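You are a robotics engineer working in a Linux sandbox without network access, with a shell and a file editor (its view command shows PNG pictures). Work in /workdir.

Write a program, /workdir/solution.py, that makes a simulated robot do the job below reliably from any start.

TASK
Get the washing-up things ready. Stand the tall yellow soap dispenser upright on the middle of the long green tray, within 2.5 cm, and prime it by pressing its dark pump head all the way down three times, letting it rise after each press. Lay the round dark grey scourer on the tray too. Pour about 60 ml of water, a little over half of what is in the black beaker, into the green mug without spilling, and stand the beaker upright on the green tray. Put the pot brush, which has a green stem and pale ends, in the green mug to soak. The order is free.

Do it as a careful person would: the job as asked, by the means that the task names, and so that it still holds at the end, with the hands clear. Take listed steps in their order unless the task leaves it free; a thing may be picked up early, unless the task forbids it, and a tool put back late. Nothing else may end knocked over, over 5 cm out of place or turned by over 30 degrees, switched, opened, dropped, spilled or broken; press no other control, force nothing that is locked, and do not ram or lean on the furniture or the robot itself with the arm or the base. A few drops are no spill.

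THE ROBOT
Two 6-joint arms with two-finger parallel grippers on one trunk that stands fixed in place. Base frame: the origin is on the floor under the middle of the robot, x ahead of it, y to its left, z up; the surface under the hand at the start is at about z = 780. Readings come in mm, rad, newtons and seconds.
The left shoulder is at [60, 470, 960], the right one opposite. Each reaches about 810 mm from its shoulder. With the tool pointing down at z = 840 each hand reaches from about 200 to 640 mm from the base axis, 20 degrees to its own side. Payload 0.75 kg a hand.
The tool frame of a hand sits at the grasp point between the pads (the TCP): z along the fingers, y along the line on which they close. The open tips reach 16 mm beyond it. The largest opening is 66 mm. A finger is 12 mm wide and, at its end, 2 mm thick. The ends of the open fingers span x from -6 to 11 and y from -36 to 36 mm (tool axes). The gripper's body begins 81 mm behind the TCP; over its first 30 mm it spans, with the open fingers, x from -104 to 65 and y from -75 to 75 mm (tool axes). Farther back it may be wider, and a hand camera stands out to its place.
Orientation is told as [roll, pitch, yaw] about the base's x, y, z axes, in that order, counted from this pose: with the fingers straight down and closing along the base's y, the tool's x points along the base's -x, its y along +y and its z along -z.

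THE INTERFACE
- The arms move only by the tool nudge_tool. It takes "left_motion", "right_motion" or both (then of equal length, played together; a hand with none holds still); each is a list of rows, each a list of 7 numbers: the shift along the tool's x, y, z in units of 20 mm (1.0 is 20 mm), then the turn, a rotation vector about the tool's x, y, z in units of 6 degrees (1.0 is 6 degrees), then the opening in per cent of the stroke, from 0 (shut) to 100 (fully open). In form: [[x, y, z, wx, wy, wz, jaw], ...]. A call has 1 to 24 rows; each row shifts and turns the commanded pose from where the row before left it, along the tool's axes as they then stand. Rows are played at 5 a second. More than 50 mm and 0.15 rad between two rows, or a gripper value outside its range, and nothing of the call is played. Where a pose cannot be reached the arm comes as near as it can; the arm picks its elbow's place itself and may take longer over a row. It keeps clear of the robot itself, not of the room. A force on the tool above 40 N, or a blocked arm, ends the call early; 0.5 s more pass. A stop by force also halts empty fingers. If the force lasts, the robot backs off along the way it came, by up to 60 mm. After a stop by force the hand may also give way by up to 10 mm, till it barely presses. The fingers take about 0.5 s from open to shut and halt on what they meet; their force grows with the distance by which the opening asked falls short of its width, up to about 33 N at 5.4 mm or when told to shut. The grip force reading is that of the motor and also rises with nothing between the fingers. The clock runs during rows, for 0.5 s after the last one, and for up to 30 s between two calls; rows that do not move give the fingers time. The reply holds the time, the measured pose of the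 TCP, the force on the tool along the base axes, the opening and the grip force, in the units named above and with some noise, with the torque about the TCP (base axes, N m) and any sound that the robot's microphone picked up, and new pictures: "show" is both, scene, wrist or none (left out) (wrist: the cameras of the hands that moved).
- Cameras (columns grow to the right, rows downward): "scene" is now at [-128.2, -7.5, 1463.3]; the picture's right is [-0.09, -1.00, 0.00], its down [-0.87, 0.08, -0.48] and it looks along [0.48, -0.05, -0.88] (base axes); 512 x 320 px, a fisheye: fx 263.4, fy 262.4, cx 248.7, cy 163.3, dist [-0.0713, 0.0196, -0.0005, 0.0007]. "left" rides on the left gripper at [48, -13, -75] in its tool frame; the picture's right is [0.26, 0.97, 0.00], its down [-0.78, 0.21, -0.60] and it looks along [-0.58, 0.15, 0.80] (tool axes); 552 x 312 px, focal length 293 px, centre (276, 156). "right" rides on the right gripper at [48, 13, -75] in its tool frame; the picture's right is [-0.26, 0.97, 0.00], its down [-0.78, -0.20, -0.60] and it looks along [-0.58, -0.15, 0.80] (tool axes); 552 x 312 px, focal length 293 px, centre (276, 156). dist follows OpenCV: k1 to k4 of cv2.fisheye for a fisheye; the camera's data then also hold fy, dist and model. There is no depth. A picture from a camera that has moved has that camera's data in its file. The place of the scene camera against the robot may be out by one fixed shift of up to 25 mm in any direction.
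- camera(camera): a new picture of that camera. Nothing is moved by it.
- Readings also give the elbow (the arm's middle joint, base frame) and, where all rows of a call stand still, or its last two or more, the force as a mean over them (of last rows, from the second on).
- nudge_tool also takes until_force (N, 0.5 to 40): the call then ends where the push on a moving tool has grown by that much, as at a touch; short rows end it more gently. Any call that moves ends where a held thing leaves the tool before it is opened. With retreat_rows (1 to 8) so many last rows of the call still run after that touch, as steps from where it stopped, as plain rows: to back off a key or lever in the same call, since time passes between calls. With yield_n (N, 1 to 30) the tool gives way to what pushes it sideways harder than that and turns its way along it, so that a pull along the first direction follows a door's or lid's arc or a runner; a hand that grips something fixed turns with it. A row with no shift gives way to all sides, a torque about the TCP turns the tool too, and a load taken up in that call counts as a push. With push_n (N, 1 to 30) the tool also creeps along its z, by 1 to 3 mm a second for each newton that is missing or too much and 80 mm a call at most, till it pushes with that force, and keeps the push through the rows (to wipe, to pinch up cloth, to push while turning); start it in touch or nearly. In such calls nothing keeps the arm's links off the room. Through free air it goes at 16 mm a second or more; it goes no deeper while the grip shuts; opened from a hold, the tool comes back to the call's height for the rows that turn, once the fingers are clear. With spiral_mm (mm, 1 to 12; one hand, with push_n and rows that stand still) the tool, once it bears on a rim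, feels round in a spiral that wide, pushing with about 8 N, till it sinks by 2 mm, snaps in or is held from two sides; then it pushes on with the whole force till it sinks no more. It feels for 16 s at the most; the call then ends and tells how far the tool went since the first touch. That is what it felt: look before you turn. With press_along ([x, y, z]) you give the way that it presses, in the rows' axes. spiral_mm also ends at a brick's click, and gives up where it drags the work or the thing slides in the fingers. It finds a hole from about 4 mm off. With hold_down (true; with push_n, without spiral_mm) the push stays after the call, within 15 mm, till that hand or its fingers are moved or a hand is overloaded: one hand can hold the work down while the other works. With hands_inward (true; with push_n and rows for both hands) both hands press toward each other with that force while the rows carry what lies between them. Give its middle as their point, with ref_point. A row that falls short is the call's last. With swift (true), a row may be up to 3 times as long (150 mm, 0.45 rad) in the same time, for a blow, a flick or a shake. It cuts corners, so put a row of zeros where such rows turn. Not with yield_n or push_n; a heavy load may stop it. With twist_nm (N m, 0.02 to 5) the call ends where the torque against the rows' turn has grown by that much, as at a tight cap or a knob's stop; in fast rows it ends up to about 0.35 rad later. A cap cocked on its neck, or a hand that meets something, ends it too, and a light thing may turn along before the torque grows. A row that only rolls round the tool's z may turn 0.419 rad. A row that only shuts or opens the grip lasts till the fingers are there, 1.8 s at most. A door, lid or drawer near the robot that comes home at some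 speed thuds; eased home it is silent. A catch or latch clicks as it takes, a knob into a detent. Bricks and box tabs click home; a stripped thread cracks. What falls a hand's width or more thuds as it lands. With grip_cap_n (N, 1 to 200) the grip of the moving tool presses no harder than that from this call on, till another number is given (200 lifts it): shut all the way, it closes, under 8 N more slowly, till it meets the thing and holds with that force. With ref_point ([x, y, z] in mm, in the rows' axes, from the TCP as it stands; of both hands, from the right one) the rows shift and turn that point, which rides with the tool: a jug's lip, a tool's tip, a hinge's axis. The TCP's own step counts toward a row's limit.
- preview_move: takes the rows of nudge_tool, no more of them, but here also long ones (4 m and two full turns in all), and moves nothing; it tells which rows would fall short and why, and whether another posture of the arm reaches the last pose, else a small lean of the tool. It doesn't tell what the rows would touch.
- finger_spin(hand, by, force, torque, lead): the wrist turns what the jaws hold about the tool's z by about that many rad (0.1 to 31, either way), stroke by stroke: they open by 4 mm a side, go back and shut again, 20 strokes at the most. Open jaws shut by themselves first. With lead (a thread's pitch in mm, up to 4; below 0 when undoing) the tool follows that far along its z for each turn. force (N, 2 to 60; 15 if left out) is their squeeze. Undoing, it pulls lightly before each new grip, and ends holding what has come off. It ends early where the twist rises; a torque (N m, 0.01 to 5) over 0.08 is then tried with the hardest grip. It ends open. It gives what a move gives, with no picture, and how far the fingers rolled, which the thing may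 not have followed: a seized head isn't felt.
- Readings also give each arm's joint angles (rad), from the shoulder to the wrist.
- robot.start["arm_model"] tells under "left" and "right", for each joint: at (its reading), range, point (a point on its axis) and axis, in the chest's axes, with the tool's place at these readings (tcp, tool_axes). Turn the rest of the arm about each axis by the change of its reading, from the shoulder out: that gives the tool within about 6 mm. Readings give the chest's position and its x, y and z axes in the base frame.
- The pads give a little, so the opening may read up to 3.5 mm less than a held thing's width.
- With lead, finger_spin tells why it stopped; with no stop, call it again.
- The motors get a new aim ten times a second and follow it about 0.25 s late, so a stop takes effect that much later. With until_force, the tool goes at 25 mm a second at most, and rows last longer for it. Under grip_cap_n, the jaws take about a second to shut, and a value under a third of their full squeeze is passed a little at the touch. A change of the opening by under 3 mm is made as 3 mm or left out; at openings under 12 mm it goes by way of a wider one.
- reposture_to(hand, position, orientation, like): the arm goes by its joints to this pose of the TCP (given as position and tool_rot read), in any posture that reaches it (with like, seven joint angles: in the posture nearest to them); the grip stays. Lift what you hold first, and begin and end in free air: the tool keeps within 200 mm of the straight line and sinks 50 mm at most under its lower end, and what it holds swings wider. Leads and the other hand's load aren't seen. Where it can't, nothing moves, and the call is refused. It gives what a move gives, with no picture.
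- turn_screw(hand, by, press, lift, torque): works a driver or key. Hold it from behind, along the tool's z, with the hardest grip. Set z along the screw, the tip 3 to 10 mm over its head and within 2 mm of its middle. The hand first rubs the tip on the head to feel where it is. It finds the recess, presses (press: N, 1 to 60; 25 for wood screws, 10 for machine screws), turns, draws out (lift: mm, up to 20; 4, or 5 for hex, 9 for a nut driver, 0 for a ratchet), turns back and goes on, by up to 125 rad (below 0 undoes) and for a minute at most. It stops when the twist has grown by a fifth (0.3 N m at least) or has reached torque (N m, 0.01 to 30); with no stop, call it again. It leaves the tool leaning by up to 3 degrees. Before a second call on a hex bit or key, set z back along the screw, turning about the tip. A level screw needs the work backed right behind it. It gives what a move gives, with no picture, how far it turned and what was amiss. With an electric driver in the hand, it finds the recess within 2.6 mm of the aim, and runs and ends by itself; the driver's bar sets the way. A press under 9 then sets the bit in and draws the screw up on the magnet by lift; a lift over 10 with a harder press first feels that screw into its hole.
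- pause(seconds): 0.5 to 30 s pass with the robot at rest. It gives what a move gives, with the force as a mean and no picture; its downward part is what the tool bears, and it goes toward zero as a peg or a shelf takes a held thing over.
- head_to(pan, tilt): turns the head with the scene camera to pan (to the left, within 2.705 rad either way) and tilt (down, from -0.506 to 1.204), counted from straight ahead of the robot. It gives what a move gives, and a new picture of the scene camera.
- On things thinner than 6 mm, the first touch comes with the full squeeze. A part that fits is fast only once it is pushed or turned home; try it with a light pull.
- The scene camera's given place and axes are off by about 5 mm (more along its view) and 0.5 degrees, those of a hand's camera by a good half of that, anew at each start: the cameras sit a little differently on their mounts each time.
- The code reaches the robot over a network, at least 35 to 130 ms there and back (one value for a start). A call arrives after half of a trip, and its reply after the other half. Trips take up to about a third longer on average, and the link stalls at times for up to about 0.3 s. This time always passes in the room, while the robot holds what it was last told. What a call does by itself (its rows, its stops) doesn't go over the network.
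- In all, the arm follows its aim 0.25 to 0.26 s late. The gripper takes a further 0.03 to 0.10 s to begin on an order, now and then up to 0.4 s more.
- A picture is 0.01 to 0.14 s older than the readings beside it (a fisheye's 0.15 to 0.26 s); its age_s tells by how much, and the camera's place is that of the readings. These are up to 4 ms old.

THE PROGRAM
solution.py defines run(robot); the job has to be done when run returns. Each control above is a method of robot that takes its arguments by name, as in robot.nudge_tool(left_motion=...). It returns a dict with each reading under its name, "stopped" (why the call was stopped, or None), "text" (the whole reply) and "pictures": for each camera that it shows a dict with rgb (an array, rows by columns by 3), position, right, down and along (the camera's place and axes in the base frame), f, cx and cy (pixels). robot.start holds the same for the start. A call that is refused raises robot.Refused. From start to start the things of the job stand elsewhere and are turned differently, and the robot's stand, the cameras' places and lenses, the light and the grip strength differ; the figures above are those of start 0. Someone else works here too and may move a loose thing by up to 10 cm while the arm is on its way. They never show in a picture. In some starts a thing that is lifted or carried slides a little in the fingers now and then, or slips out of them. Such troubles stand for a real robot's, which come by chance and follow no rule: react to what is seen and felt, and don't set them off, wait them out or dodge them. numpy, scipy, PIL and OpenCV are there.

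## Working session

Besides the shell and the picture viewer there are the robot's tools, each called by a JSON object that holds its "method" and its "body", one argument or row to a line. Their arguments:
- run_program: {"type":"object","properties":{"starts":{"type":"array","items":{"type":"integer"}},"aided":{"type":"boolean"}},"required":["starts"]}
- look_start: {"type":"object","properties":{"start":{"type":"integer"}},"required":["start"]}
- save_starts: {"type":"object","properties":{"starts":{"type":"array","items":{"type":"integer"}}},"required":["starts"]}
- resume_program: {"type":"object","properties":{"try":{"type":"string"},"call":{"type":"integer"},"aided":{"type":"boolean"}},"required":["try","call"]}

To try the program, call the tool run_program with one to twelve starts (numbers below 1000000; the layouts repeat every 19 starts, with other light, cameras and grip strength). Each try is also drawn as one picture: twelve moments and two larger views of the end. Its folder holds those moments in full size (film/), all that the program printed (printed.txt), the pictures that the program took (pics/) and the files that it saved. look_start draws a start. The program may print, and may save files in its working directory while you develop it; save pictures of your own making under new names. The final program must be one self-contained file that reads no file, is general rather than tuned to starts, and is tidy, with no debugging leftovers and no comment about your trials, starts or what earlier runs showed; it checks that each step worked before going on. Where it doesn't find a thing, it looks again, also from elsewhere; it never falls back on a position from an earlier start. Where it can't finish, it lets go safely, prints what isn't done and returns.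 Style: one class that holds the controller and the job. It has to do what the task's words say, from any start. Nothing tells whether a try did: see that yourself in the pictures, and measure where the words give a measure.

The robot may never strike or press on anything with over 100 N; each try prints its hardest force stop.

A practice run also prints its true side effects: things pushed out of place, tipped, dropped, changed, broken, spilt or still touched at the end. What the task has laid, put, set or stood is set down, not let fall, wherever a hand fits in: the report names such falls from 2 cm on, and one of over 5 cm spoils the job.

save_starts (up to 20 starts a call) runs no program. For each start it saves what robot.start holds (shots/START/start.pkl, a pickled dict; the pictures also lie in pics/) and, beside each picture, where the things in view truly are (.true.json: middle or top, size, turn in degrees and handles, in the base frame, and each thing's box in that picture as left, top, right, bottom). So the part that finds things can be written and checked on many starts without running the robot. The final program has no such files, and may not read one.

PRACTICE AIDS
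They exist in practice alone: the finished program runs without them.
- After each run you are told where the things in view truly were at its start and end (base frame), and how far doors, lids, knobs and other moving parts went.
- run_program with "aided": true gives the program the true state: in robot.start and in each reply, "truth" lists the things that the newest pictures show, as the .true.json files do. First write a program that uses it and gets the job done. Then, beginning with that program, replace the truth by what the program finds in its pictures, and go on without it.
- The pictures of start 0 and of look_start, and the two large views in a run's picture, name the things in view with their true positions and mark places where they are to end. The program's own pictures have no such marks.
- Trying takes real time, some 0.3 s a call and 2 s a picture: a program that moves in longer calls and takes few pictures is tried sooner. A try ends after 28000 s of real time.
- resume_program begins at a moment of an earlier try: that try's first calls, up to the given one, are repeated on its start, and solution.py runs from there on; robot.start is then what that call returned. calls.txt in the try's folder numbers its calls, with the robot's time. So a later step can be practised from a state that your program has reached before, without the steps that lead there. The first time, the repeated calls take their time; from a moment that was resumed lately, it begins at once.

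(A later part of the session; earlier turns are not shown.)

```bash
cd /workdir && cat src/p6_plan*
```

```text
    # Planning

    def layout(self):
        """The stance of each thing that stands somewhere known."""
        return {name: self.stance(name) for name in self.standing()}

    def held_by(self, hand):
        return next((name for name, thing in self.things.items() if thing.hand == hand), None)

    def clutter_gap(self, points):
        """How far points are from whatever else the pictures have shown on the table."""
        if self.room is None:
            relief = self.relief.reshape(len(RELIEF_GRID[X]), -1, 1)
            self.room = ndimage.distance_transform_edt(np.arange(1, 40) * RELIEF_STEP >= relief) * RELIEF_STEP
        cells = (points - [RELIEF_GRID[X][0], RELIEF_GRID[Y][0], TABLE]) / RELIEF_STEP
        inside = np.clip(cells, 0, np.subtract(self.room.shape, 1))
        nearest = tuple(np.moveaxis(inside.round().astype(int), -1, 0))
        return self.room[nearest] + RELIEF_STEP * np.linalg.norm(cells - inside, axis=-1)

    def crowding(self, centres, reaches, layout):
        """The cost of balls (..., count, 3) that come near the things of a layout."""
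        cost = np.zeros(centres.shape[:-2])
        for name, stance in layout.items():
            x, y, z = np.moveaxis(transform(np.linalg.inv(stance), centres), -1, 0)
            gaps = [np.hypot(np.maximum(np.hypot(x - middle, y) - radius, 0), z - np.clip(z, bottom, top))
                    for middle, radius, bottom, top in COLUMNS[name]]
            if name == "tray":
                gaps = [np.hypot(beyond_rim(stance, centres), np.maximum(z - HEIGHT[name], 0)) + 5]
            cost += nearness((np.min(gaps, 0) - reaches).min(-1)) * (0.4 if name == "tray" else 1)
        return cost

    def risk(self, hand, joints, layout, slack=0.0, load=False):
        """The cost of postures by how near the arm, and with load what it holds, comes to anything."""
        centres, radii = self.balls(hand, joints)
        reaches = 1.4 * radii + 4 + slack
        name = load and self.held_by(hand)
        if name:
            body = np.array([(x, 0, z, radius) for x, radius, bottom, top in COLUMNS[name]
                             for z in np.arange(bottom + min(0.6 * radius, (top - bottom) / 2), top, radius)])
            centres = np.concatenate([centres, transform(self.pose_at(hand, joints) @ self.things[name].grip, body[:, :3])], -2)
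            radii, reaches = np.r_[radii, body[:, 3]], np.r_[reaches, body[:, 3] + 4 + slack]
        floor = centres[..., Z] - TABLE - self.state[SLOT["table"]] - 1.25 * radii - slack
        clutter = (self.clutter_gap(centres) - reaches).min(-1)
        others, other_radii = (part[::3] for part in self.balls(OTHER[hand], self.joints(OTHER[hand])))
        apart = np.linalg.norm(centres[..., ::3, None, :] - others, axis=-1) - other_radii - radii[::3, None] - 90
        return (self.crowding(centres, reaches, layout) + excess(-floor.min(-1), 0, 3) + excess(-clutter, -5, 12)
                + nearness(apart.min((-2, -1))))

    def rate(self, hand, poses, layout):
        """Rate options that are each a run of tool poses (hold, option, step)."""
        joints = self.solve(hand, poses)
        possible = ~np.isnan(joints).any((2, 3))
        runs, cost = joints[possible], np.full(possible.shape, np.inf)
        if len(runs):
            jumps = excess(np.abs(np.diff(runs, axis=1)).max(-1), 0.6, 0.3).sum(1)
            cost[possible] = (self.risk(hand, runs, layout) + strain(runs)).max(1) + jumps
        return SimpleNamespace(cost=cost, joints=np.nan_to_num(joints), poses=poses)

    def stops_at(self, hand, name, holds, point, layout, azimuths=None):
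        """Ways to have a thing stand at a point in the hand: lifted, standing, and with the hand drawn back."""
        azimuths = bearing(hand, point) + AZIMUTHS if azimuths is None else azimuths
        poses = shift(point) @ turn(Z, azimuths) @ holds[:, None]
        in_mug = name == "brush" and np.linalg.norm(point - place_of(layout["mug"])) < 25
        runs = np.stack([shift(0, 0, HEIGHT["mug"] + 25 if in_mug else LIFT) @ poses, poses,
                         poses @ shift(0, 0, -STAND_OFF)], 2)
        stops = self.rate(hand, runs, {other: layout[other] for other in layout
                                       if other != name and not (in_mug and other == "mug")})
        stops.cost += 0.3 * (1 - np.cos(azimuths - bearing(hand, point)))
        return stops

    def stops_to_pour(self, hand, holds, layout):
        """Ways to tip the beaker over the mug: forward, or more or less to one side."""
        mug = place_of(layout["mug"])
        azimuths, sides = (grid.ravel() for grid in np.meshgrid(bearing(hand, mug) + AZIMUTHS, POUR_SIDES))
        runs = (pouring(mug, (azimuths + sides)[:, None], np.array([0, 30, 52, 73]) * DEG, POUR_GAP)
                @ turn(Z, -sides)[:, None] @ holds[:, None, None])
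        stops = self.rate(hand, runs, {name: layout[name] for name in layout if name != "beaker"})
        stops.cost += (sides / (60 * DEG)) ** 2
        stops.headings, stops.sides = azimuths + sides, sides
        return stops

    def choose(self, chain, joints=None):
        """The best first of some stops that follow each other with one hold: (cost, hold, option)."""
        def change(before, after):
            return 0.4 * (before[..., 3] - after[..., 3]) ** 2

        cost = chain[-1].cost
        for stops, later in zip(chain[-2::-1], chain[::-1]):
            cost = stops.cost + (change(stops.joints[:, :, None, 0], later.joints[:, None, :, 0]) + cost[:, None]).min(2)
        if joints is not None:
            cost = cost + change(joints, chain[0].joints[:, :, 0])
        return cost.min(), *np.unravel_index(cost.argmin(), cost.shape)

    def plan_move(self, name, goal, layout, pour, hands=HANDS):
        """The best hand and grasp to bring a thing to a goal, by way of the mug if it is to be poured."""
        plans = []
        for hand in hands:
            holds, stance = holds_on(name), layout[name]
            along_bar = np.arctan2(stance[Y, X], stance[X, X]) + np.array([0, np.pi]) if name == "brush" else None
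            chain = [self.stops_at(hand, name, holds, place_of(stance), layout, along_bar),
                     self.stops_at(hand, name, holds, goal, layout)]
            if pour and np.isfinite(self.choose(chain)[0]):
                chain.insert(1, self.stops_to_pour(hand, holds, layout))
            cost, hold, option = self.choose(chain)
            plans.append(SimpleNamespace(cost=cost, name=name, hand=hand, pour=pour, origin=place_of(stance),
                                         grasp=chain[0].poses[hold, option, 1], ready=chain[0].joints[hold, option, 2]))
        return min(plans, key=lambda plan: plan.cost)

    def plan_press(self, layout, hands=HANDS):
        """The best hand and pose to set shut fingertips on the pump head."""
        stance, plans = layout["dispenser"], []
        head = transform(stance, np.array([[3, 0, HEIGHT["dispenser"]]]))[0]
        dips = np.arange(15, 61, 9)[:, None] * DEG
        for hand in hands:
            azimuths = bearing(hand, head) + AZIMUTHS
            poses = aimed(head, azimuths, dips) @ shift(-TIP)
            stops = self.rate(hand, shift(0, 0, [35, -30]) @ poses[:, :, None],
                              {name: layout[name] for name in layout if name != "dispenser"})
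            over_nozzle = np.maximum(-np.cos(azimuths - np.arctan2(stance[Y, X], stance[X, X])), 0)
            stops.cost += excess(-dips, -40 * DEG, 20 * DEG) * (1 + over_nozzle)
            cost, dip, option = self.choose([stops])
            plans.append(SimpleNamespace(cost=cost, hand=hand, ready=stops.joints[dip, option, 0], origin=place_of(stance),
                                         touch=poses[dip, option]))
        return min(plans, key=lambda plan: plan.cost)

    def free_spots(self, name, layout):
        """Points on the bare table where a thing can stand with room around it."""
        spots = np.array([(x, y, place_of(layout["tray"])[Z]) for x in range(300, 561, 50) for y in range(-300, 301, 50)])
        others = {other: layout[other] for other in layout if other != name}
        roomy = self.crowding(spots[:, None] + [0, 0, 10], 65, others) < 0.5
        return spots[roomy & (self.clutter_gap(spots) > 55) & (beyond_rim(layout["tray"], spots) > 50)]

    def viewpoint(self, hand, point, distance, elevation):
        """The best posture from which the hand's camera sees a point between the fingertips: (cost, joints)."""
        eye = EYE * [1, SIDE[hand], 1]
        ray = unit([0, 0, TIP[Z]] - eye)
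        stretch, drop, swing = (grid.ravel() for grid in np.meshgrid(
            [1, 1.2, 1.45, 1.75], np.arange(-8, 25, 8) * DEG, np.arange(-45, 46, 15) * DEG))
        poses = (aimed(point, bearing(hand, point) + swing, elevation - drop + np.arctan2(-ray[X], ray[Z]))
                 @ shift(-eye - distance * stretch[:, None] * ray))
        layout = self.layout()
        stops = self.rate(hand, poses[None, :, None], layout)
        sight = point + np.linspace(0.1, 1, 10)[:, None] * (transform(poses, eye[None]) - point)
        hiding = {name: stance for name, stance in layout.items()
                  if name != "tray" and np.linalg.norm((place_of(stance) - point)[:2]) > 30}
        stops.cost += (np.minimum(self.crowding(sight, 15, hiding), 5) + 2 * (stretch - 1)
                       + (drop / (13 * DEG)) ** 2 + (swing / (50 * DEG)) ** 2)
        cost, _, option = self.choose([stops], self.joints(hand))
        return cost, stops.joints[0, option, 0]

    def route(self, hand, goal):
        """The safest short joint path to a goal, by a net of waypoints; what is held stays upright."""
        ends, name = np.array([self.joints(hand), goal]), self.held_by(hand)
        first, last = self.pose_at(hand, ends)
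        random = np.random.default_rng(int(self.readings["t"]))
        shares = np.r_[np.zeros(11), np.ones(11), random.uniform(0.1, 0.9, 24)]
        offsets = np.column_stack([random.normal(0, 55, (len(shares), 2)), random.uniform(0, 240, len(shares))])
        offsets[:4] = offsets[11:15] = np.outer([35, 75, 125, 190], [0, 0, 1])
        poses = shift(place_of(first) + shares[:, None] * place_of(last - first) + offsets)
        swing = to_vector(last @ np.linalg.inv(first))[3:]
        poses[:, :3, :3] = Rotation.from_rotvec(shares[:, None] * swing).as_matrix() @ first[:3, :3]
        nodes = np.vstack([ends, self.rest_joints(hand), self.solve(hand, poses)])
        nodes = nodes[~np.isnan(nodes).any(1)]
        starts, stops = np.triu_indices(len(nodes), 1)
        places = place_of(forward(hand, nodes))
        lengths = np.maximum(np.linalg.norm(places[stops] - places[starts], axis=1),
                             150 * np.abs(nodes[stops] - nodes[starts]).max(1))
        counts = (lengths / 28).astype(int) + 1
        edge = np.repeat(np.arange(len(counts)), counts)
        along = (np.arange(len(edge)) - np.repeat(np.cumsum(counts) - counts, counts) + 0.5) / counts[edge]
        samples = nodes[starts[edge]] + along[:, None] * (nodes[stops] - nodes[starts])[edge]
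        cost = 0.3 + self.risk(hand, samples, self.layout(), slack=10, load=True) + 0.3 * strain(samples)
        if name:
            upright = (self.pose_at(hand, samples) @ self.things[name].grip)[:, Z, Z]
            cost += excess(np.arccos(np.minimum(upright, 1)), 3 * DEG, 4 * DEG)
        net = np.zeros((len(nodes), len(nodes)))
        net[starts, stops] = 0.1 + np.bincount(edge, cost) * lengths / counts / 100
        before = csgraph.dijkstra(net, directed=False, indices=1, return_predecessors=True)[1]
        order = [0]
        while order[-1] != 1:
            order.append(before[order[-1]])
        return nodes[order[1:]]

    def goal_of(self, name, layout, side):
        """Where a thing's foot belongs; side (+1, -1) tells at which end of the tray the beaker stands."""
        if name == "brush":
            return place_of(layout["mug"]) + [0, 0, FLOOR]
        along = layout["tray"][:3, X] * np.sign(layout["tray"][Y, X])
        return place_of(layout["tray"]) + [0, 0, FLOOR] + along * side * TRAY_END * {"beaker": 1, "scourer": -1}.get(name, 0)

    def plan_order(self, todo, layout, side, known):
        """The cost of moving all these things in the best order, and the plan for the first of them."""
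        if todo and todo not in known:
            ways = []
            for name in sorted(todo):
                if name != "brush" or not self.must_pour() or "beaker" not in todo:
                    goal = self.goal_of(name, layout, side)
                    plan = self.plan_move(name, goal, layout, name == "beaker" and self.must_pour())
                    later = self.plan_order(todo - {name}, {**layout, name: shift(goal)}, side, known)[0]
                    ways.append((min(plan.cost, 2 * HOPELESS) + later + 0.01 * len(todo) * min(plan.cost, 99), plan))
            known[todo] = min(ways, key=lambda way: way[0])
        return known.get(todo, (0, None))

    def plan_relay(self, name, goal, layout, pour):
        """A spot from which a thing can go on to a goal that is too far for one move: (plan, spot)."""
        spots = self.free_spots(name, layout)
        spots = spots[np.argsort(np.linalg.norm(spots[:, :2] - [430, 0], axis=1))[:14]]
        ways = [(self.plan_move(name, spot, layout, pour and early),
                 self.plan_move(name, goal, {**layout, name: shift(spot)}, pour and not early), spot)
                for spot in spots for early in {pour, False}]
        ways = [way for way in ways if max(way[0].cost, way[1].cost) < HOPELESS]
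        if not ways:
            raise Setback(f"there is no way to move the {name}")
        return min(ways, key=lambda way: way[0].cost + way[1].cost)[::2]
```

```bash
cd /workdir && cat src/p7_job*; cat dev/hlog.py
```

```text
    # Handling

    def check_hold(self, hand):
        """Make sure that the fingers still hold what they held."""
        name = self.held_by(hand)
        if name and self.readings[hand + "_width"] < 0.5 * GRASPS[name].width:
            self.settle(name, self.stance(name), 40)
            raise Setback(f"the {name} has slipped from the fingers")

    def travel(self, hand, goal):
        """Go to a posture by the safest route."""
        for _ in range(3):
            arrived = self.glide(hand, self.route(hand, goal), 18 if self.held_by(hand) else 32)
            self.check_hold(hand)
            if arrived:
                return
        raise Setback(f"the {hand} arm is held up")

    def park(self, hand):
        if np.abs(self.joints(hand) - self.rest_joints(hand)).max() > 0.15:
            self.travel(hand, self.rest_joints(hand))
        if self.arms[hand].jaw < 100:
            self.set_jaw(hand, OPENING)

    def inspect(self, hands, point, distance):
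        """Look at a point with the hand that has the better view of it."""
        (cost, joints), hand = min(((self.viewpoint(hand, point, distance, 60 * DEG), hand) for hand in hands),
                                   key=lambda choice: choice[0][0])
        if cost > HOPELESS:
            raise Setback("there is no place to look from")
        self.travel(hand, joints)
        return self.look(hand)

    def middle_of(self, name):
        return place_of(self.stance(name)) + [0, 0, HEIGHT[name] / 2]

    def confirm(self, name, busy):
        """See where a thing is now, if need be with the hand that is not busy."""
        if name not in self.look("scene").seen:
            seen = self.inspect([OTHER[busy]], self.middle_of(name), 380).seen
            self.park(OTHER[busy])
            if name not in seen:
                raise Setback(f"the {name} is not to be seen")

    def pick_up(self, plan):
        hand, name = plan.hand, plan.name
        self.travel(hand, plan.ready)
        seen = self.look("scene").seen + self.look(hand).seen
        moved = place_of(self.stance(name)) - plan.origin
        if name not in seen or np.linalg.norm(moved) > 15:
            raise Setback(f"the {name} is no longer where it was")
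        grasp = shift(moved) @ plan.grasp
        self.move_to(hand, grasp @ shift(0, 0, -32), pace=10, within=1.5)
        self.move_to(hand, grasp, pace=7, within=3)
        if abs(self.set_jaw(hand, 0) - GRASPS[name].width) > 6:
            self.set_jaw(hand, OPENING)
            self.move_to(hand, grasp @ shift(0, 0, -STAND_OFF), pace=10)
            raise Setback(f"the {name} is not between the fingers")
        grip = np.linalg.inv(self.tool(hand)) @ self.stance(name)
        off_centre = transform(grip, np.array([[0, 0, GRASPS[name].height]]))[0, Y]
        self.things[name].hand, self.things[name].grip = hand, shift(0, -off_centre, 0) @ grip
        self.move_to(hand, shift(0, 0, LIFT) @ self.tool(hand), pace=9, free=False)
        self.check_hold(hand)

    def hold_of(self, hand):
        """The tool's pose on what it holds, in a frame at the foot whose x is the tool's azimuth."""
        hold = np.linalg.inv(self.things[self.held_by(hand)].grip)
        return turn(Z, np.arctan2(hold[X, Y], hold[Y, Y])) @ hold

    def hover(self, hand, base, stops_for):
        """Carry what is held to the best of some stops, again if the base has been moved: (stops, option)."""
        for _ in range(3):
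            stops, before = stops_for(), place_of(self.stance(base))
            cost, _, option = self.choose([stops], self.joints(hand))
            if cost > HOPELESS:
                raise Setback(f"the {hand} hand cannot get to the {base}")
            self.travel(hand, stops.joints[0, option, 0])
            self.confirm(base, hand)
            if np.linalg.norm(place_of(self.stance(base)) - before) < 8:
                return stops, option
        raise Setback(f"the {base} does not stay in its place")

    def put_down(self, hand, goal):
        """Carry what is held to goal(), lower it till it stands, and let go."""
        name = self.held_by(hand)
        stops, option = self.hover(hand, "mug" if name == "brush" else "tray", lambda: self.stops_at(
            hand, name, self.hold_of(hand)[None], goal(), self.layout()))
        above, standing = stops.poses[0, option, :2]
        correction = shift(goal() - place_of(standing @ self.things[name].grip))
        self.move_to(hand, correction @ above, within=2)
        self.move_to(hand, shift(0, 0, 28) @ correction @ standing, pace=8, free=False)
        self.check_hold(hand)
        height = place_of(self.stance(name))[Z] - goal()[Z]
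        commands, stalls = [self.arms[hand].command], 0
        for sunk, lag, went in self.sink(hand, 4, height + 32):
            commands.append(self.arms[hand].command)
            stalls = stalls + 1 if went < 1.6 else 0
            if stalls >= 2 and lag > 8:
                break
        else:
            self.check_hold(hand)
            raise Setback(f"the {name} has not come to stand")
        self.send(hand, commands[-3:-2])
        self.let_go(hand)

    def let_go(self, hand):
        name = self.held_by(hand)
        self.settle(name, self.stance(name), 4)
        self.set_jaw(hand, GRASPS[name].free)
        self.move_to(hand, self.tool(hand) @ shift(0, 0, -STAND_OFF), pace=9, free=False)

    def pour(self, hand, in_beaker):
        """Tip the held beaker over the mug, briskly so that the water does not cling, and right it again."""
        stops, option = self.hover(hand, "mug", lambda: self.stops_to_pour(hand, self.hold_of(hand)[None], self.layout()))
        mug, hold = place_of(self.stance("mug")), turn(Z, -stops.sides[option]) @ self.hold_of(hand)

        def path(tilts, gap=POUR_GAP):
            joints = self.follow(hand, pouring(mug, stops.headings[option], tilts, gap) @ hold, self.joints(hand))
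            if joints is None:
                raise Setback("the beaker cannot be tipped here")
            return joints

        low = brim_tilt(in_beaker) - 9 * DEG
        high = brim_tilt(in_beaker - PORTION + self.in_mug) + POUR_LEAD
        self.glide(hand, path(np.linspace(0, low, 10)), 9)
        self.move_to(hand, pouring(mug, stops.headings[option], low, POUR_GAP) @ hold, pace=8, within=2)
        self.check_hold(hand)
        down = np.r_[np.arange(high, low, -4 * DEG)[::-1], [high] * 3]
        up = np.arange(high - 7 * DEG, low - 7 * DEG, -7 * DEG)
        brisk = path(np.r_[down, up], POUR_GAP + np.r_[0 * down, 0 * up + 6])
        self.pours, self.in_mug, self.gauged = self.pours + 1, PORTION, False
        self.send(hand, self.commands_for(hand, self.joints(hand), brisk), swift=True)
        self.glide(hand, path(np.linspace(low - 8 * DEG, 0, 8), POUR_GAP + 6), 12)
        self.check_hold(hand)

    def bring(self, plan, goal):
        """Move a thing to goal(), and pour from it on the way if that is the plan."""
        hand, name = plan.hand, plan.name
        self.inspect([hand], goal() + [0, 0, 30], 360)
        view = self.inspect([hand], self.middle_of(name), 270)
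        in_beaker = self.water_in(view, name) if plan.pour else 0
        plan = self.plan_move(name, goal(), self.layout(), plan.pour, [hand])
        if plan.cost > HOPELESS or in_beaker is None:
            raise Setback(f"the {name} cannot be taken as planned")
        self.pick_up(plan)
        if plan.pour:
            self.pour(hand, in_beaker)
        self.put_down(hand, goal)

    def press(self, hand, touch):
        """Press the pump head down till it stops, and let it rise."""
        self.move_to(hand, shift(0, 0, 14) @ touch, pace=8, within=2)
        height, bottomed = place_of(self.tool(hand) - touch)[Z], False
        for sunk, lag, went in self.sink(hand, 8, 120):
            bottomed = lag > 40 and went < 1.2
            if bottomed or sunk - height > PUMP_TRAVEL + 14:
                break
        depth = place_of(touch - self.tool(hand))[Z]
        self.move_to(hand, shift(0, 0, 28) @ touch, pace=8, free=False)
        if not bottomed or depth < PUMP_TRAVEL / 2:
            raise Setback("the pump head has not gone down")
        self.presses += 1

    def prime(self):
        hand = self.plan_press(self.layout()).hand
        self.inspect([hand], self.middle_of("dispenser"), 330)
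        plan = self.plan_press(self.layout(), [hand])
        if plan.cost > HOPELESS:
            raise Setback("the pump head is out of reach")
        self.set_jaw(hand, 0)
        self.travel(hand, plan.ready)
        self.confirm("dispenser", hand)
        moved = place_of(self.stance("dispenser")) - plan.origin
        if np.linalg.norm(moved) > 10:
            raise Setback("the dispenser is no longer where it was")
        while self.presses < PRESSES:
            self.press(hand, shift(moved) @ plan.touch)

    # The job

    def must_pour(self):
        return self.in_mug < PORTION - 12 and self.pours < 3 and not self.in_place("brush")

    def in_place(self, name):
        base = "mug" if name == "brush" else "tray"
        if not {name, base} <= set(self.standing()):
            return False
        point = place_of(self.stance(name))
        if name == "dispenser":
            return np.linalg.norm((point - place_of(self.stance(base)))[:2]) < 18
        return self.rests_on(base, point, 8 if name == "brush" else 24)

    def undone(self):
        jobs = [f"the {name} is not in its place" for name in GRASPS if not self.in_place(name)]
        if abs(self.in_mug - PORTION) > 12:
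            jobs.append(f"the mug holds about {self.in_mug:.0f} ml")
        if self.presses < PRESSES:
            jobs.append(f"the pump has been pressed {self.presses} times")
        return jobs

    def seek(self, name):
        """Look for a thing with the hands' cameras: where it was, and then all over the table."""
        thing = self.things[name]
        points = [self.middle_of(name)] * thing.found + [np.array([440, y, TABLE]) for y in (0, 250, -250)]
        for number, point in enumerate(points):
            view = self.inspect(HANDS, point, 450 if number else 330)
            self.park(view.camera)
            if name in view.seen:
                return
            thing.found = False

    def take_stock(self):
        """With both arms out of the way, see where everything is and how much water the mug holds."""
        seen = self.look("scene").seen
        for name in PARTS:
            if name not in seen:
                self.seek(name)
        if not self.gauged and self.things["mug"].found:
            view = self.inspect(HANDS, self.middle_of("mug"), 240)
            self.park(view.camera)
            water = self.water_in(view, "mug")
            self.in_mug, self.gauged = self.in_mug if water is None else water, True

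    def next_step(self):
        """Do the next piece of the job; tell whether there was one."""
        layout = self.layout()
        if "tray" not in layout:
            raise Setback("the tray is not to be seen")
        todo = frozenset(name for name in GRASPS if name in layout and (name != "brush" or "mug" in layout)
                         and (not self.in_place(name) or name == "beaker" and self.must_pour()))
        if not todo:
            if self.presses >= PRESSES or not self.in_place("dispenser"):
                return False
            self.prime()
            return True
        taken = [side for side in (1, -1) for name in {"beaker", "scourer"} & set(layout) if self.in_place(name)
                 and np.linalg.norm(place_of(layout[name]) - self.goal_of(name, layout, side)) < TRAY_END]
        (_, plan), side = min(((self.plan_order(todo, layout, side, {}), side) for side in taken[:1] or (1, -1)),
                              key=lambda choice: choice[0][0])
        if plan.cost < HOPELESS:
            self.bring(plan, lambda: self.goal_of(plan.name, self.layout(), side))
        else:
            first, spot = self.plan_relay(plan.name, self.goal_of(plan.name, layout, side), layout, plan.pour)
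            self.bring(first, lambda: spot)
        return True

    def clear_hands(self):
        """Stand whatever is held on a free spot, and bring both arms to rest."""
        for hand in HANDS:
            name = self.held_by(hand)
            if name:
                layout = self.layout()
                spots = self.free_spots(name, layout)
                costs = [self.choose([self.stops_at(hand, name, self.hold_of(hand)[None], spot, layout)], self.joints(hand))[0]
                         + np.linalg.norm(spot - place_of(self.stance(name))) / 200 for spot in spots]
                self.put_down(hand, lambda: spots[np.argmin(costs)])
            self.park(hand)

    def get_ready(self):
        """Rest the arms, turn the head to the table, and let all three cameras see it."""
        for hand in HANDS:
            self.wake(hand)
        self.readings = self.robot.head_to(pan=0.0, tilt=HEAD_TILT)
        self.look("scene")
        for hand in HANDS:
            self.inspect([hand], np.array([460, 70 * SIDE[hand], TABLE + 20]), 470)
            self.park(hand)

    def run(self):
        self.get_ready()
        for _ in range(MOST_ROUNDS):
            try:
                self.clear_hands()
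                self.take_stock()
                if not self.next_step():
                    break
            except Setback as setback:
                print(f"Trying again: {setback}.")
        print("Not done: " + "; ".join(self.undone()) + "." if self.undone() else "All is done.")


def run(robot):
    WashingUp(robot).run()


# ---- development wrapper (logs, pictures); not part of the final program
import pickle, time, traceback, os
np.set_printoptions(precision=1, suppress=True, linewidth=220)
TN={'soap dispenser':'dispenser','sponge tray':'tray','tea mug':'mug','beaker':'beaker','pot brush':'brush','steel scourer':'scourer','soap pump':'pump'}
class Spy:
    def __init__(s,robot): s.r=robot; s.start=robot.start; s.Refused=robot.Refused; s.calls=[]; s.truth={}; s.n=0; s.see(robot.start)
    def see(s,rep):
        for t in rep.get('truth',[]):
            if t['name'] in TN: s.truth[TN[t['name']]]=t
    def __getattr__(s,k):
        def f(**kw):
            rep=getattr(s.r,k)(**kw); s.n+=1; s.see(rep); s.last=rep
            s.calls.append((k,kw,{a:b for a,b in rep.items() if a not in('pictures',)}))
            if rep.get('stopped') or any('out of reach' in a for a in rep): LOG('  STOP',rep.get('stopped'),[a for a in rep if 'out of reach' in a]); NOTE.append(f"stop@{s.n}:{str(rep.get('stopped'))[:60]}")
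            snd=[l for l in rep.get('text','').split('\n') if 'sound' in l or 'heard' in l]
            if snd: LOG('  SOUND',snd); NOTE.append(f'sound@{s.n}')
            return rep
        return f
LINES=[]; NOTE=[]; W=[None]
def LOG(*a): LINES.append(f'{W[0].robot.n:3d} '+' '.join(f'{x:.1f}' if isinstance(x,float) else str(x) for x in a))
def tpos(t,n):
    c=np.array(t['centre'][:2],float); y=t['yaw']*DEG
    return c-15*np.array([np.cos(y),np.sin(y)])*(n=='mug')
def overlay(w,view):
    im=np.uint8(255*(view.rgb[...,::-1]/255)**.75).copy(); cam=w.camera_pose(view,w.state)
    e=np.uint8(view.owner==6); im[(e-cv2.erode(e,None))>0]=(0,0,255)
    for n in w.things:
        if not w.things[n].found: continue
        for use in('find','turn'):
            for col,P,N,m in w.outline(view,cam,n,w.stance(n),use,70):
                u,d=project(view,cam,P)
                for p,v in zip(u,w.in_sight(view,n,u,d)):
                    if v: im[int(p[1]+.5),int(p[0]+.5)]=(255,255,0) if n in view.seen else (255,0,255)
    return im
class Dev(WashingUp):
    def look(s,camera):
        before={n:place_of(s.stance(n)) for n in s.standing()}
        v=super().look(camera); cam=s.camera_pose(v,s.state); T=s.robot.truth
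        sc=' '.join('%s%s%.2f/%.1f'%(n[:3],' ' if n in v.seen else '!',*m) for n in s.standing() for m in [s.match(v,cam,n,s.stance(n))] if m[1]>.2)
        mv=[f'{n} {place_of(s.stance(n))-before[n]}' for n in before if np.linalg.norm(place_of(s.stance(n))-before[n])>9]
        err=''
        if all(n in T for n in PARTS) and all(s.things[n].found for n in PARTS):
            E={n:place_of(s.stance(n))[:2]-tpos(T[n],n) for n in PARTS}; m=np.median(list(E.values()),0); err=' | '+' '.join(f'{n[:3]}{e-m}' for n,e in E.items() if np.linalg.norm(e-m)>4 or s.things[n].hand)
        LOG('look',camera,sc,err,*(['MOVED',mv] if mv else []))
        os.makedirs('ov',exist_ok=True); cv2.imwrite(f'ov/{s.robot.n:03d}_{camera}.jpg',overlay(s,v),[1,92])
        s.pics.append((s.robot.n,camera,s.robot.last,s.readings,s.state.copy(),s.doubt.copy(),{n:dict(vars(t)) for n,t in s.things.items()}))
        return v
    def water_in(s,v,n):
        r=super().water_in(v,n); LOG('water',n,r); NOTE.append(f'{n} {r and round(r,1)}ml'); return r
    def glide(s,hand,path,pace,free=True):
        r=super().glide(hand,path,pace,free); m=place_of(s.tool(hand)-s.pose_at(hand,path[-1]))
        LOG(' glide',hand[0],len(path),'at',place_of(s.tool(hand)).round(),'miss',m,'q',(s.joints(hand)/DEG).round(),'w',s.readings[hand+'_width']); return r
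    def sink(s,hand,step,reach):
        p=place_of(s.tool(hand)); o=[]
        try:
            for x in super().sink(hand,step,reach): o.append(round(float(x[2]),1)); yield x
        finally: LOG(' sink',o,'drift',place_of(s.tool(hand))-p,'z',float(place_of(s.stance(s.held_by(hand)))[2]-TABLE-s.state[SLOT['table']][0]) if s.held_by(hand) else '','F',s.readings[hand+'_force'])
    def set_jaw(s,hand,w):
        r=super().set_jaw(hand,w); LOG(' jaw',hand[0],w,r); return r
def wrap(k):
    def f(s,*a):
        d=[(f'{x.name if hasattr(x,"name") else ""} {x.hand} cost {x.cost:.1f} dip {np.arcsin(-x.grasp[2,2])/DEG:.0f}' if isinstance(x,SimpleNamespace) else x) for x in a if isinstance(x,(str,float,SimpleNamespace))]
        LOG(k.upper(),*d)
        if k=='bring': NOTE.append(a[0].name[:3]+a[0].hand[0].upper())
        try: return getattr(WashingUp,k)(s,*a)
        except Setback as e: LOG('SETBACK in',k,e); raise
    setattr(Dev,k,f)
for k in('bring','pick_up','put_down','pour','press','prime','seek','confirm','let_go','take_stock'): wrap(k)
def run(robot):
    w=W[0]=Dev(Spy(robot)); w.pics=[]; t0=time.process_time()
    try: w.run()
    except Exception: LOG(traceback.format_exc()); print(traceback.format_exc()[-600:])
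    finally:
        print(*NOTE,f'calls {w.robot.n} t {w.readings["t"]:.0f} cpu {time.process_time()-t0:.0f}')
        open('log.txt','w').write('\n'.join(LINES)+'\n'); pickle.dump((w.robot.calls,w.pics),open('log.pkl','wb'))
```

```bash
cd /workdir && cat dev/fing2.py dev/cstab.py dev/calls.py dev/dtest.py; ls runs; ls runs/018_start3 runs/018_start3/ov | head -80
```

```text
import pickle,sys
exec(open('solution.py').read())
np.set_printoptions(precision=1,suppress=True,linewidth=200)
V=[]
for s in range(59):
    st=pickle.load(open(f'shots/{s}/start.pkl','rb')); w=WashingUp(SimpleNamespace(start=st))
    for h in HANDS:
        p=st['pictures'][h]; G=shift(p['position']); G[:3,:3]=np.column_stack([p['right'],p['down'],p['along']]); G=np.linalg.inv(w.read_pose(h))@G
        V.append(SimpleNamespace(s=s,h=h,G=G,fisheye=None,focal=p['f'],centre=np.array([p['cx'],p['cy']])-.5,rgb=p['rgb'],L=np.log(cv2.GaussianBlur(np.float32(p['rgb']),(0,0),.6)+8).mean(2)))
print(np.mean([place_of(v.G)*[1,SIDE[v.h],1] for v in V],0),np.std([place_of(v.G)*[1,SIDE[v.h],1] for v in V],0),set(v.focal for v in V))
def back(v,u,y):
    d=v.G[:3,:3]@np.r_[(np.array(u)-v.centre)/v.focal,1]; return place_of(v.G)+d*(y-v.G[1,3])/d[1]
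v=[v for v in V if v.s==9 and v.h=='left'][0]
Z2=lambda x,y:(x/2+140,(y-480)/2+30)
E=np.array([[back(v,Z2(*u),-33) for u in[(0,552),(85,549),(81,608),(25,712)]],[back(v,Z2(*u),33) for u in[(490,790),(455,702),(479,654),(600,715)]]])
def samples(E,h):
    P=[];N=[]
    for f,sg in zip(E,(1,1)):
        for a,b in zip(f,f[1:]):
            for t in np.linspace(.15,.85,6): P.append(a+t*(b-a)); N.append(unit(np.cross(b-a,a-EYE)))
    return np.array(P)*[1,SIDE[h],1],np.array(N)*[1,SIDE[h],1]
def best(v,E):
    P,N=samples(E,v.h); c=np.zeros(3)
    for step,gap in((1,1.2),(.25,.5)):
        t=np.arange(-8,9)*step; O=c+np.array(list(itertools.product(t,t,t))); cams=v.G@shift(O)
        sc=np.clip(pick(v.L,project(v,cams,P+gap*N)[0])-pick(v.L,project(v,cams,P-gap*N)[0]),-.2,.4).mean(1)
        wt=np.maximum(sc-(sc.max()-.04),0); c=wt@O/wt.sum()
    return c,sc.max()
from scipy.optimize import least_squares
for it in range(4):
    B=[best(v,E) for v in V]; S=np.array([b[0] for b in B]); sc=np.array([b[1] for b in B]); ok=sc>.25
    Sm=S*np.array([[SIDE[v.h],1,1] for v in V]); m=Sm[ok].mean(0); print(it,ok.sum(),'mean',m,'sd',Sm[ok].std(0),np.percentile(sc,[0,10,50]).round(2))
    offs=[]; t=np.arange(-2.5,2.51,.1)
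    for v,s_,o in zip(V,S,ok):
        if not o: continue
        P,N=samples(E,v.h); cam=v.G@shift(s_); u=project(v,cam,(P[:,None]+t[:,None]*N[:,None]).reshape(-1,3))[0].reshape(len(P),-1,2)
        I=cv2.remap(np.float32(v.rgb).mean(2),np.float32(u),None,cv2.INTER_LINEAR); g=I[:,6:]-I[:,:-6]; offs.append(t[3:-3][g.argmax(1)])
    off=np.median(offs,0); P,N=samples(E,'left'); Q=P+off[:,None]*N-V[0].G[:3,:3]@m
    def f(x):
        E2=E.copy(); E2[...,[0,2]]+=x.reshape(2,4,2); P2,N2=samples(E2,'left'); return np.r_[((P2-Q)*N2).sum(1),.02*x]
    E[...,[0,2]]+=least_squares(f,np.zeros(16)).x.reshape(2,4,2); print(off.reshape(6,6).mean(1),np.std(np.array(offs)-off).round(2))
print(E.round(1).tolist())
for v,b in zip(V,B):
    if v.s in(3,6,9): print(v.s,v.h,b[0],round(b[1],2))
ims=[]
for i in list(np.argsort(sc)[:4])+[6,7,12,13]:
    v=V[i]; im=cv2.resize(np.uint8(255*(v.rgb[...,::-1]/255)**.6)[30:190,140:410],None,fx=2,fy=2)
    for f in E: cv2.polylines(im,[np.int32((project(v,v.G@shift(S[i]),f*[1,SIDE[v.h],1])[0]-[140,30])*2+1)],False,(0,255,0))
    ims.append(im)
cv2.imwrite('m0.png',cv2.resize(np.vstack([np.hstack(ims[i:i+2]) for i in(0,2,4,6)]),None,fx=.7,fy=.7,interpolation=cv2.INTER_AREA))
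import pickle,sys
exec(open('solution.py').read())
np.set_printoptions(precision=2,suppress=True,linewidth=200)
class R:
    def camera(s,camera): return s.rep
calls,pics=pickle.load(open(f'runs/{sys.argv[1]}/log.pkl','rb'))
rb=R(); rb.start=pics[0][3]; w=WashingUp(rb)
for n,cam,rep,rd,st,P,th in pics:
    rb.rep=rep; w.readings=rd; w.state=st; w.doubt=P; w.things={k:SimpleNamespace(**t) for k,t in th.items()}
    if n>int(sys.argv[3]): break
    v=w.take(cam)
    if cam!=sys.argv[2]: continue
    o=''
    for i,name in enumerate(PARTS):
        m=cv2.erode(np.uint8(v.owner==i),None,iterations=3)>0
        if m.sum()>150 and name in('tray','dispenser','scourer'): o+=f' {name[:3]}{np.median(v.shades[m],0)}'
    print(n,'dip %.0f'%(np.arcsin(-v.given[2,2])/DEG),'wood',w.wood[cam],'mean %.0f'%v.rgb.mean(),o)
import pickle,sys,numpy as np
np.set_printoptions(precision=1,suppress=True,linewidth=200)
calls,pics=pickle.load(open(f'runs/{sys.argv[1]}/log.pkl','rb'))
for i in range(int(sys.argv[2]),int(sys.argv[3])+1):
    k,kw,r=calls[i-1]
    if k!='nudge_tool': print(i,k); continue
    h='left' if 'left_motion' in kw else 'right'; m=np.array(kw[h+'_motion'])
    print(i,h[0],len(m),'sum',(m[:,:3].sum(0)*20),'p',np.array(r[h+'_position']),'F',np.array(r[h+'_force']),'T',r[h+'_torque'],'w',r[h+'_width'],'q',(np.delete(r[h+'_joint angles'],2)*57.3).round(1),'STOP' if r['stopped'] else '')
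from vtest import *
import json
from multiprocessing import Pool
def one(s):
    if isinstance(s,int):
        st=pickle.load(open(f'/workdir/shots/{s}/start.pkl','rb')); T={}
        for c in('scene','left','right'): T.update(truth_of(json.load(open(f'/workdir/shots/{s}/pics/000_{c}.true.json'))['things']))
    else:
        st=pickle.load(open(s+'/log.pkl','rb'))[0][2]; T=truth_of(st['truth']); s=s[-11:]
    r=Fake(st); r.reply=st; w=WashingUp(r); v=w.look('scene'); cam=w.camera_pose(v,w.state); out=[]; sc={}
    for n in PARTS:
        if n not in T: continue
        if not w.things[n].found: out.append(n+' none'); continue
        e=np.linalg.norm(w.state[SLOT[n]][:2]-T[n][:2]); m=w.match(v,cam,n,w.stance(n))
        if e>45: out.append(f'{n} WRONG {w.state[SLOT[n]][:2]} {m[0]:.2f}/{m[1]:.2f}')
        else: sc[n]=m[0]
    return s,out,sc
R=Pool(2).map(one,list(range(59))+sorted(glob.glob('/workdir/runs/01[34]_*')))
print('; '.join(f'{s}: {" ".join(o)}' for s,o,_ in R if o))
for n in PARTS: print(n,np.percentile([100*r[2][n] for r in R if n in r[2]],[0,5,20,50]))
002_start9
003_start0
004_start0
005_start0
006_start0
007_start0
008_start0
009_start0
010_start0
011_start0
012_start0
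013_start0
014_start11
014_start13
014_start15
014_start18
014_start2
014_start5
014_start7
014_start8
017_start0
018_start1
018_start2
018_start3
018_start4
018_start5
018_start6
019_start3
019_start6
019_start9
runs/018_start3:
calls.txt
film
film.png
log.pkl
log.txt
ov
pics
printed.txt
solution.py

runs/018_start3/ov:
004_scene.jpg
006_left.jpg
009_right.jpg
011_scene.jpg
013_left.jpg
015_left.jpg
017_scene.jpg
018_left.jpg
026_scene.jpg
028_right.jpg
039_scene.jpg
056_scene.jpg
058_right.jpg
061_left.jpg
063_left.jpg
066_scene.jpg
067_left.jpg
077_scene.jpg
095_scene.jpg
097_right.jpg
099_right.jpg
101_scene.jpg
102_right.jpg
110_scene.jpg
127_scene.jpg
129_right.jpg
131_right.jpg
134_scene.jpg
135_right.jpg
146_scene.jpg
148_right.jpg
150_right.jpg
152_scene.jpg
153_right.jpg
162_scene.jpg
164_right.jpg
166_right.jpg
168_scene.jpg
169_right.jpg
180_scene.jpg
182_right.jpg
184_right.jpg
187_scene.jpg
188_right.jpg
202_scene.jpg
204_right.jpg
206_right.jpg
209_scene.jpg
210_right.jpg
225_scene.jpg
227_right.jpg
229_right.jpg
232_scene.jpg
233_right.jpg
245_scene.jpg
247_right.jpg
250_right.jpg
253_right.jpg
255_right.jpg
257_scene.jpg
258_right.jpg
269_scene.jpg
271_right.jpg
274_right.jpg
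277_left.jpg
280_right.jpg
283_left.jpg
286_scene.jpg
```

```bash
cd /workdir && grep -n "look\|SETBACK\|BRING" runs/018_start3/log.txt | cut -c1-190 | head -40; cat dev/cfit.py dev/gmm.py | head -80
```

```text
1:  4 look scene tra 0.95/1.0 dis 0.92/1.0 mug 0.74/1.0 bea 0.78/1.0 bru 0.88/1.0 sco 0.94/1.0  | 
3:  6 look left tra 0.96/0.7 dis 0.94/0.4 mug 0.71/0.5 bea 0.77/0.6 sco 0.93/0.9  |  MOVED ['tray [-19.   -2.2  -1. ]', 'dispenser [-20.7  -1.2  -1. ]', 'mug [-18.8  -2.   -1. ]', 'beaker [-
6:  9 look right tra 0.92/1.0 dis 0.73/1.0 sco 0.97/0.9  | 
9: 11 look scene tra 0.96/1.0 dis 0.94/1.0 mug 0.76/1.0 bea 0.76/1.0 bru 0.84/1.0 sco 0.95/1.0  | 
10: 11 BRING beaker left cost 0.2 dip 40
12: 13 look left tra 0.99/0.7 dis 0.72/0.7  | 
14: 15 look left tra 0.96/1.0 bea 0.86/1.0 sco 0.75/0.3  | 
18: 17 look scene tra 0.96/1.0 dis 0.90/1.0 mug 0.75/1.0 bru 0.81/1.0 sco 0.96/1.0  | 
19: 18 look left dis 0.87/0.5 bea 0.59/0.7  | 
29: 26 look scene tra 0.98/0.6 dis 0.90/0.9 bru 0.81/1.0 sco 0.92/1.0  | bea[-2.2  2.8]
31: 28 look right tra 0.88/0.3 dis 0.82/0.4 mug 0.42/0.8  | bea[-1.6  3. ]
42: 39 look scene tra 0.92/0.7 dis 0.92/0.4 mug 0.75/1.0 bru 0.83/1.0 sco 0.92/1.0  | bea[-0.   5.1]
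51: 56 look scene tra 0.95/0.8 dis 0.94/1.0 mug 0.76/1.0 bea 0.38/1.0 bru 0.85/1.0 sco 0.93/1.0  | 
53: 58 look right dis 0.43/0.3 mug 0.50/0.9 bea 0.39/0.3  | 
56: 59 BRING dispenser left cost 0.0 dip 3
58: 61 look left tra 0.98/0.7 dis 0.64/0.3 bea!0.24/0.6 sco 0.77/0.4  | 
60: 63 look left dis 0.97/1.0 bea 0.25/0.5  | 
63: 66 look scene tra 0.95/0.8 dis 0.78/0.6 mug 0.75/1.0 bea 0.48/1.0 bru 0.87/1.0 sco 0.94/1.0  | 
64: 67 look left   | 
75: 77 look scene tra 0.89/0.7 mug 0.74/1.0 bea 0.41/0.3 bru 0.86/1.0 sco 0.93/1.0  | dis[-1.6  5.1]
85: 95 look scene tra 0.93/0.6 dis 0.76/1.0 mug 0.74/1.0 bea 0.54/0.8 bru 0.84/1.0 sco 0.95/1.0  | 
86: 95 BRING brush right cost 0.0 dip 80
88: 97 look right tra!0.42/0.2 mug 0.57/1.0 bea 0.63/0.6 sco 0.98/1.0  | 
90: 99 look right tra 0.71/0.7 dis 0.37/0.4 mug 0.56/0.9 bea!0.21/0.2 bru 0.74/1.0  | 
93:101 look scene tra 0.94/0.6 dis 0.76/1.0 mug 0.74/1.0 bea 0.51/0.8 bru 0.86/0.7 sco 0.91/0.7  | 
94:102 look right tra 0.53/0.2 mug 0.42/1.0 bea 0.66/0.4 bru 0.68/0.7 sco 0.74/0.7  | 
104:110 look scene mug 0.69/0.8 bea 0.46/0.5 sco 0.79/1.0  | bru[ 2.3 -3.4]
114:127 look scene tra 0.93/0.6 dis 0.77/1.0 mug 0.65/0.8 bea 0.47/0.8 bru 0.55/0.6 sco 0.93/1.0  | 
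115:127 BRING scourer right cost 0.8 dip 32
117:129 look right tra 0.88/0.6 dis 0.75/1.0 bea 0.52/0.6  | 
119:131 look right tra 0.69/0.5 dis 0.53/0.5 sco 0.96/1.0  | 
122:134 look scene tra 0.94/0.6 dis 0.76/1.0 mug 0.67/0.8 bea 0.51/0.8 bru 0.60/0.6 sco 0.96/0.9  | 
123:135 look right tra!0.08/0.5 dis!0.06/1.0 mug!0.00/0.3 bea!0.26/0.2 sco!0.17/0.9  | 
132:143 SETBACK in pick_up the scourer is not between the fingers
133:143 SETBACK in bring the scourer is not between the fingers
136:146 look scene tra 0.94/0.6 dis 0.75/1.0 mug 0.67/0.8 bea 0.46/0.8 bru 0.59/0.6 sco 0.92/1.0  |  MOVED ['scourer [ 6.5 49.2 -0. ]']
137:146 BRING scourer right cost 0.8 dip 32
139:148 look right tra 0.87/0.6 dis 0.74/1.0 bea 0.48/0.5  | 
141:150 look right tra 0.77/0.7 dis 0.58/0.6 bea 0.56/0.4 sco 0.91/1.0  | 
144:152 look scene tra 0.94/0.6 dis 0.77/1.0 mug 0.67/0.8 bea 0.54/0.9 bru 0.62/0.6 sco 0.95/0.9  | 
from vtest import *
import json
def seed(w,T):
    for n,v in T.items():
        w.things[n].found=True; w.things[n].votes=np.zeros(36); w.state[SLOT[n]]=v; w.forget(n,[.7,.7,.02])
    w.forget('table',[.5])
def gather(w,v,out,tag):
    cam=w.camera_pose(v,w.state); sh=v.shades-w.wood[v.camera]; allm=np.zeros(v.owner.shape,np.uint8)
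    rs=np.random.default_rng(0)
    for k,n in enumerate(PARTS):
        if n not in v.seen: continue
        if w.match(v,cam,n,w.stance(n))[0]<.3: continue
        for p in PARTS[n]:
            if not p.colour or (p.use=='turn' and n=='mug'): continue
            u,d=project(v,cam,transform(w.stance(n),p.points))
            if d.min()<20: continue
            m=np.zeros(v.owner.shape,np.uint8); cv2.fillConvexPoly(m,np.int32(np.clip(cv2.convexHull(np.float32(u)),-5000,5000).round()),1)
            m=cv2.erode(m,None,iterations=1 if v.camera=='scene' else 2)&(v.owner==k)&(v.depth>0)
            x=sh[m>0]
            if len(x)>4: out.append((p.colour,n,v.camera,tag,x[rs.integers(len(x),size=150)]))
    for name,sel in (('wood',(np.abs(w.cells[:,1]+30)<330)&(w.cells[:,0]>300)&(w.cells[:,0]<520)),('far',(np.abs(w.cells[:,1])>400)|(w.cells[:,0]>620))):
        u,d=project(v,cam,w.cells[sel]); ok=(d>0)&(pick(v.owner,u)<0)&(pick(v.depth,u)>0); x=pick(sh,u[ok])
        if len(x)>40: out.append((name,name,v.camera,tag,x[rs.integers(len(x),size=300)]))
if __name__=='__main__':
    out=[]; ims=[]
    for s in range(59):
        st=pickle.load(open(f'/workdir/shots/{s}/start.pkl','rb')); T={}
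        for c in('scene','left','right'): T.update(truth_of(json.load(open(f'/workdir/shots/{s}/pics/000_{c}.true.json'))['things']))
        r=Fake(st); r.reply=st; w=WashingUp(r); seed(w,T)
        w.hunt=lambda *a:(0,0,None)
        for c in('scene','left','right'):
            v=w.look(c); gather(w,v,out,s)
    for d in sorted(glob.glob('/workdir/runs/01[34]_*')):
        L=pickle.load(open(d+'/log.pkl','rb')); r=Fake(L[0][3]); w=WashingUp(r); seed(w,truth_of(L[0][2]['truth'])); w.hunt=lambda *a:(0,0,None)
        for tag,c,rep,rd in L:
            r.reply=rep; w.readings=rd; v=w.look(c); gather(w,v,out,d)
        print(d[-11:],'scene',w.state[SLOT['scene']][:3],'L',w.state[SLOT['left joints']]/DEG,'R',w.state[SLOT['right joints']]/DEG)
    pickle.dump(out,open('/workdir/dev/col2.pkl','wb'))
import pickle,numpy as np,cv2
np.set_printoptions(precision=2,suppress=True,linewidth=200)
D=pickle.load(open('/workdir/dev/col2.pkl','rb'))
def em(A,K,out=.5):
    rs=np.random.default_rng(1); best=None
    for t in range(4):
        mu=np.median(A,0)+rs.normal(size=(K,3))*A.std(0)*.4; sd=np.tile(A.std(0)*.7,(K,1)); w=np.ones(K)/K*.9; wo=.1
        for it in range(60):
            p=w*np.exp(-.5*(((A[:,None]-mu)/sd)**2).sum(2))/sd.prod(1); po=wo*np.exp(-.5*(((A-[-.1,0,-.3])/[.4,.5,.8])**2).sum(1))/.16
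            s=p.sum(1)+po+1e-30; r=p/s[:,None]; n=r.sum(0); mu=r.T@A/n[:,None]; sd=np.sqrt(r.T@A**2/n[:,None]-mu**2+1e-4); w=n/len(A); wo=1-w.sum()
        L=np.log(s).mean()
        if best is None or L>best[0]: best=(L,w,mu,sd)
    return best
pl=np.full((600,1200,3),255,np.uint8)
col={'wood':(60,120,200),'far':(200,200,200),'yellow':(0,220,220),'green':(0,200,0),'black':(0,0,0),'grey':(255,0,0),'pale':(255,0,255),'stem':(0,90,0)}
for k in ('far','wood','yellow','green','black','pale','stem','grey'):
    A=np.vstack([d[4] for d in D if d[0]==k]); A=A[np.random.default_rng(0).integers(len(A),size=8000)]
    for K in (1,2):
        L,w,mu,sd=em(A,K); print(k,K,round(L,2),[(round(a,2),tuple(b.round(2).tolist()),tuple(c.round(2).tolist())) for a,b,c in zip(w.tolist(),mu,sd)])
    for a in A[:2500]:
        cv2.circle(pl,(int(400+a[0]*330),int(480-a[1]*330)),1,col[k]); cv2.circle(pl,(int(1000+a[0]*330),int(200-a[2]*150)),1,col[k])
cv2.imwrite('/workdir/m0.png',pl)
```

```bash
cd /workdir && grep -n "look\|SETBACK\|BRING" runs/018_start3/log.txt | cut -c1-170 | tail -42 | head -30; cd runs/018_start3/ov && python /workdir/dev/mont.py 2 1 058_right.jpg 061_left.jpg 245_scene.jpg 253_right.jpg && ls /workdir/m0.png m0.png; cat /workdir/dev/mont.py
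```

```text
304:283 look left tra 0.96/0.6 dis 0.61/1.0 bea 0.37/0.9 
308:286 look scene tra 0.94/0.6 dis 0.80/1.0 mug 0.63/0.8 bea 0.54/0.9 bru 0.32/0.6 sco 0.53/0.9  | bru[-3.3 -8.9] sco[262.1 488. ]
329:327 look scene tra 0.94/0.6 dis 0.81/1.0 mug 0.61/0.8 bea 0.50/0.9 bru 0.32/0.6 sco 0.56/1.0  | bru[-3.3 -8.4] sco[261.8 488. ]
330:327 BRING scourer left cost 12.4 dip 32
332:329 look left tra 0.97/0.7 dis 0.60/0.7 bea 0.34/0.5  | bru[-3.3 -8.5] sco[261.5 488.1]
334:331 look left sco!0.10/1.0  | bru[-3.3 -8.5] sco[261.5 488.1]
337:333 look scene tra 0.94/0.6 dis 0.80/1.0 mug 0.64/0.8 bea 0.56/0.9 bru 0.29/0.6  | bru[-3.4 -8.5] sco[261.4 488. ]
338:334 look left sco!0.02/0.9  | bru[-3.4 -8.5] sco[261.4 488. ]
339:334 SETBACK in pick_up the scourer is no longer where it was
340:334 SETBACK in bring the scourer is no longer where it was
343:336 look scene tra 0.92/0.6 dis 0.79/1.0 mug 0.62/0.8 bea 0.48/0.9 bru 0.27/0.6 sco 0.50/1.0  | bru[-3.3 -8.5] sco[261.4 488.1]
344:336 BRING scourer left cost 12.1 dip 32
346:338 look left tra 0.96/0.7 dis 0.64/0.7 bea 0.30/0.4  | bru[-3.3 -8.4] sco[261.2 488.2]
348:340 look left sco!0.10/1.0  | bru[-3.3 -8.4] sco[261.2 488.2]
351:342 look scene tra 0.91/0.6 dis 0.81/1.0 mug 0.65/0.8 bea 0.55/0.9 bru 0.27/0.6  | bru[-3.3 -8.5] sco[261.2 488.1]
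352:343 look left sco!0.00/0.9  | bru[-3.3 -8.5] sco[261.2 488.1]
353:343 SETBACK in pick_up the scourer is no longer where it was
354:343 SETBACK in bring the scourer is no longer where it was
357:345 look scene tra 0.90/0.6 dis 0.78/1.0 mug 0.62/0.8 bea 0.52/0.9 bru 0.27/0.6 sco 0.55/1.0  | bru[-3.3 -8.6] sco[260.7 487.5]
358:345 BRING scourer left cost 11.4 dip 32
360:347 look left tra 0.97/0.7 dis 0.60/0.7 bea 0.36/0.6  | bru[-3.4 -8.5] sco[260.6 487.7]
362:349 look left sco!0.08/1.0  | bru[-3.4 -8.5] sco[260.6 487.7]
365:351 look scene tra 0.92/0.6 dis 0.79/1.0 mug 0.64/0.8 bea 0.57/0.9 bru 0.32/0.6  | bru[-3.3 -8.5] sco[260.5 487.6]
366:352 look left sco!0.02/0.9  | bru[-3.3 -8.5] sco[260.5 487.6]
367:352 SETBACK in pick_up the scourer is no longer where it was
368:352 SETBACK in bring the scourer is no longer where it was
371:354 look scene tra 0.91/0.6 dis 0.79/1.0 mug 0.63/0.8 bea 0.54/0.9 bru 0.29/0.6 sco 0.54/1.0  | bru[-3.3 -8.7] sco[260. 487.]
372:354 BRING scourer left cost 11.2 dip 32
374:356 look left tra 0.97/0.7 dis 0.60/0.7 bea 0.32/0.6  | bru[-3.4 -8.5] sco[259.9 487.3]
376:358 look left sco!0.07/1.0  | bru[-3.4 -8.5] sco[259.9 487.3]
/workdir/m0.png
import sys,cv2,numpy as np
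def mont(files,out,cols=3,s=1.0,gamma=1.0):
    ims=[]
    for f in files:
        im=cv2.imread(f) if isinstance(f,str) else f.copy()
        im=(255*(im/255.)**gamma).astype(np.uint8)
        c=np.zeros((320,552,3),np.uint8); c[:im.shape[0],:im.shape[1]]=im[:320,:552]
        c=cv2.resize(c,None,fx=s,fy=s,interpolation=cv2.INTER_CUBIC if s>1 else cv2.INTER_AREA)
        if isinstance(f,str): cv2.putText(c,f.split('/')[-1][:-4],(4,14),0,0.5,(255,255,0),1)
        ims.append(c)
    while len(ims)%cols: ims.append(ims[0]*0)
    cv2.imwrite(out,np.vstack([np.hstack(ims[i:i+cols]) for i in range(0,len(ims),cols)]))
if __name__=='__main__':
    mont(sys.argv[3:],'/workdir/m0.png',int(sys.argv[1]),float(sys.argv[2]))ls: cannot access 'm0.png': No such file or directory
```

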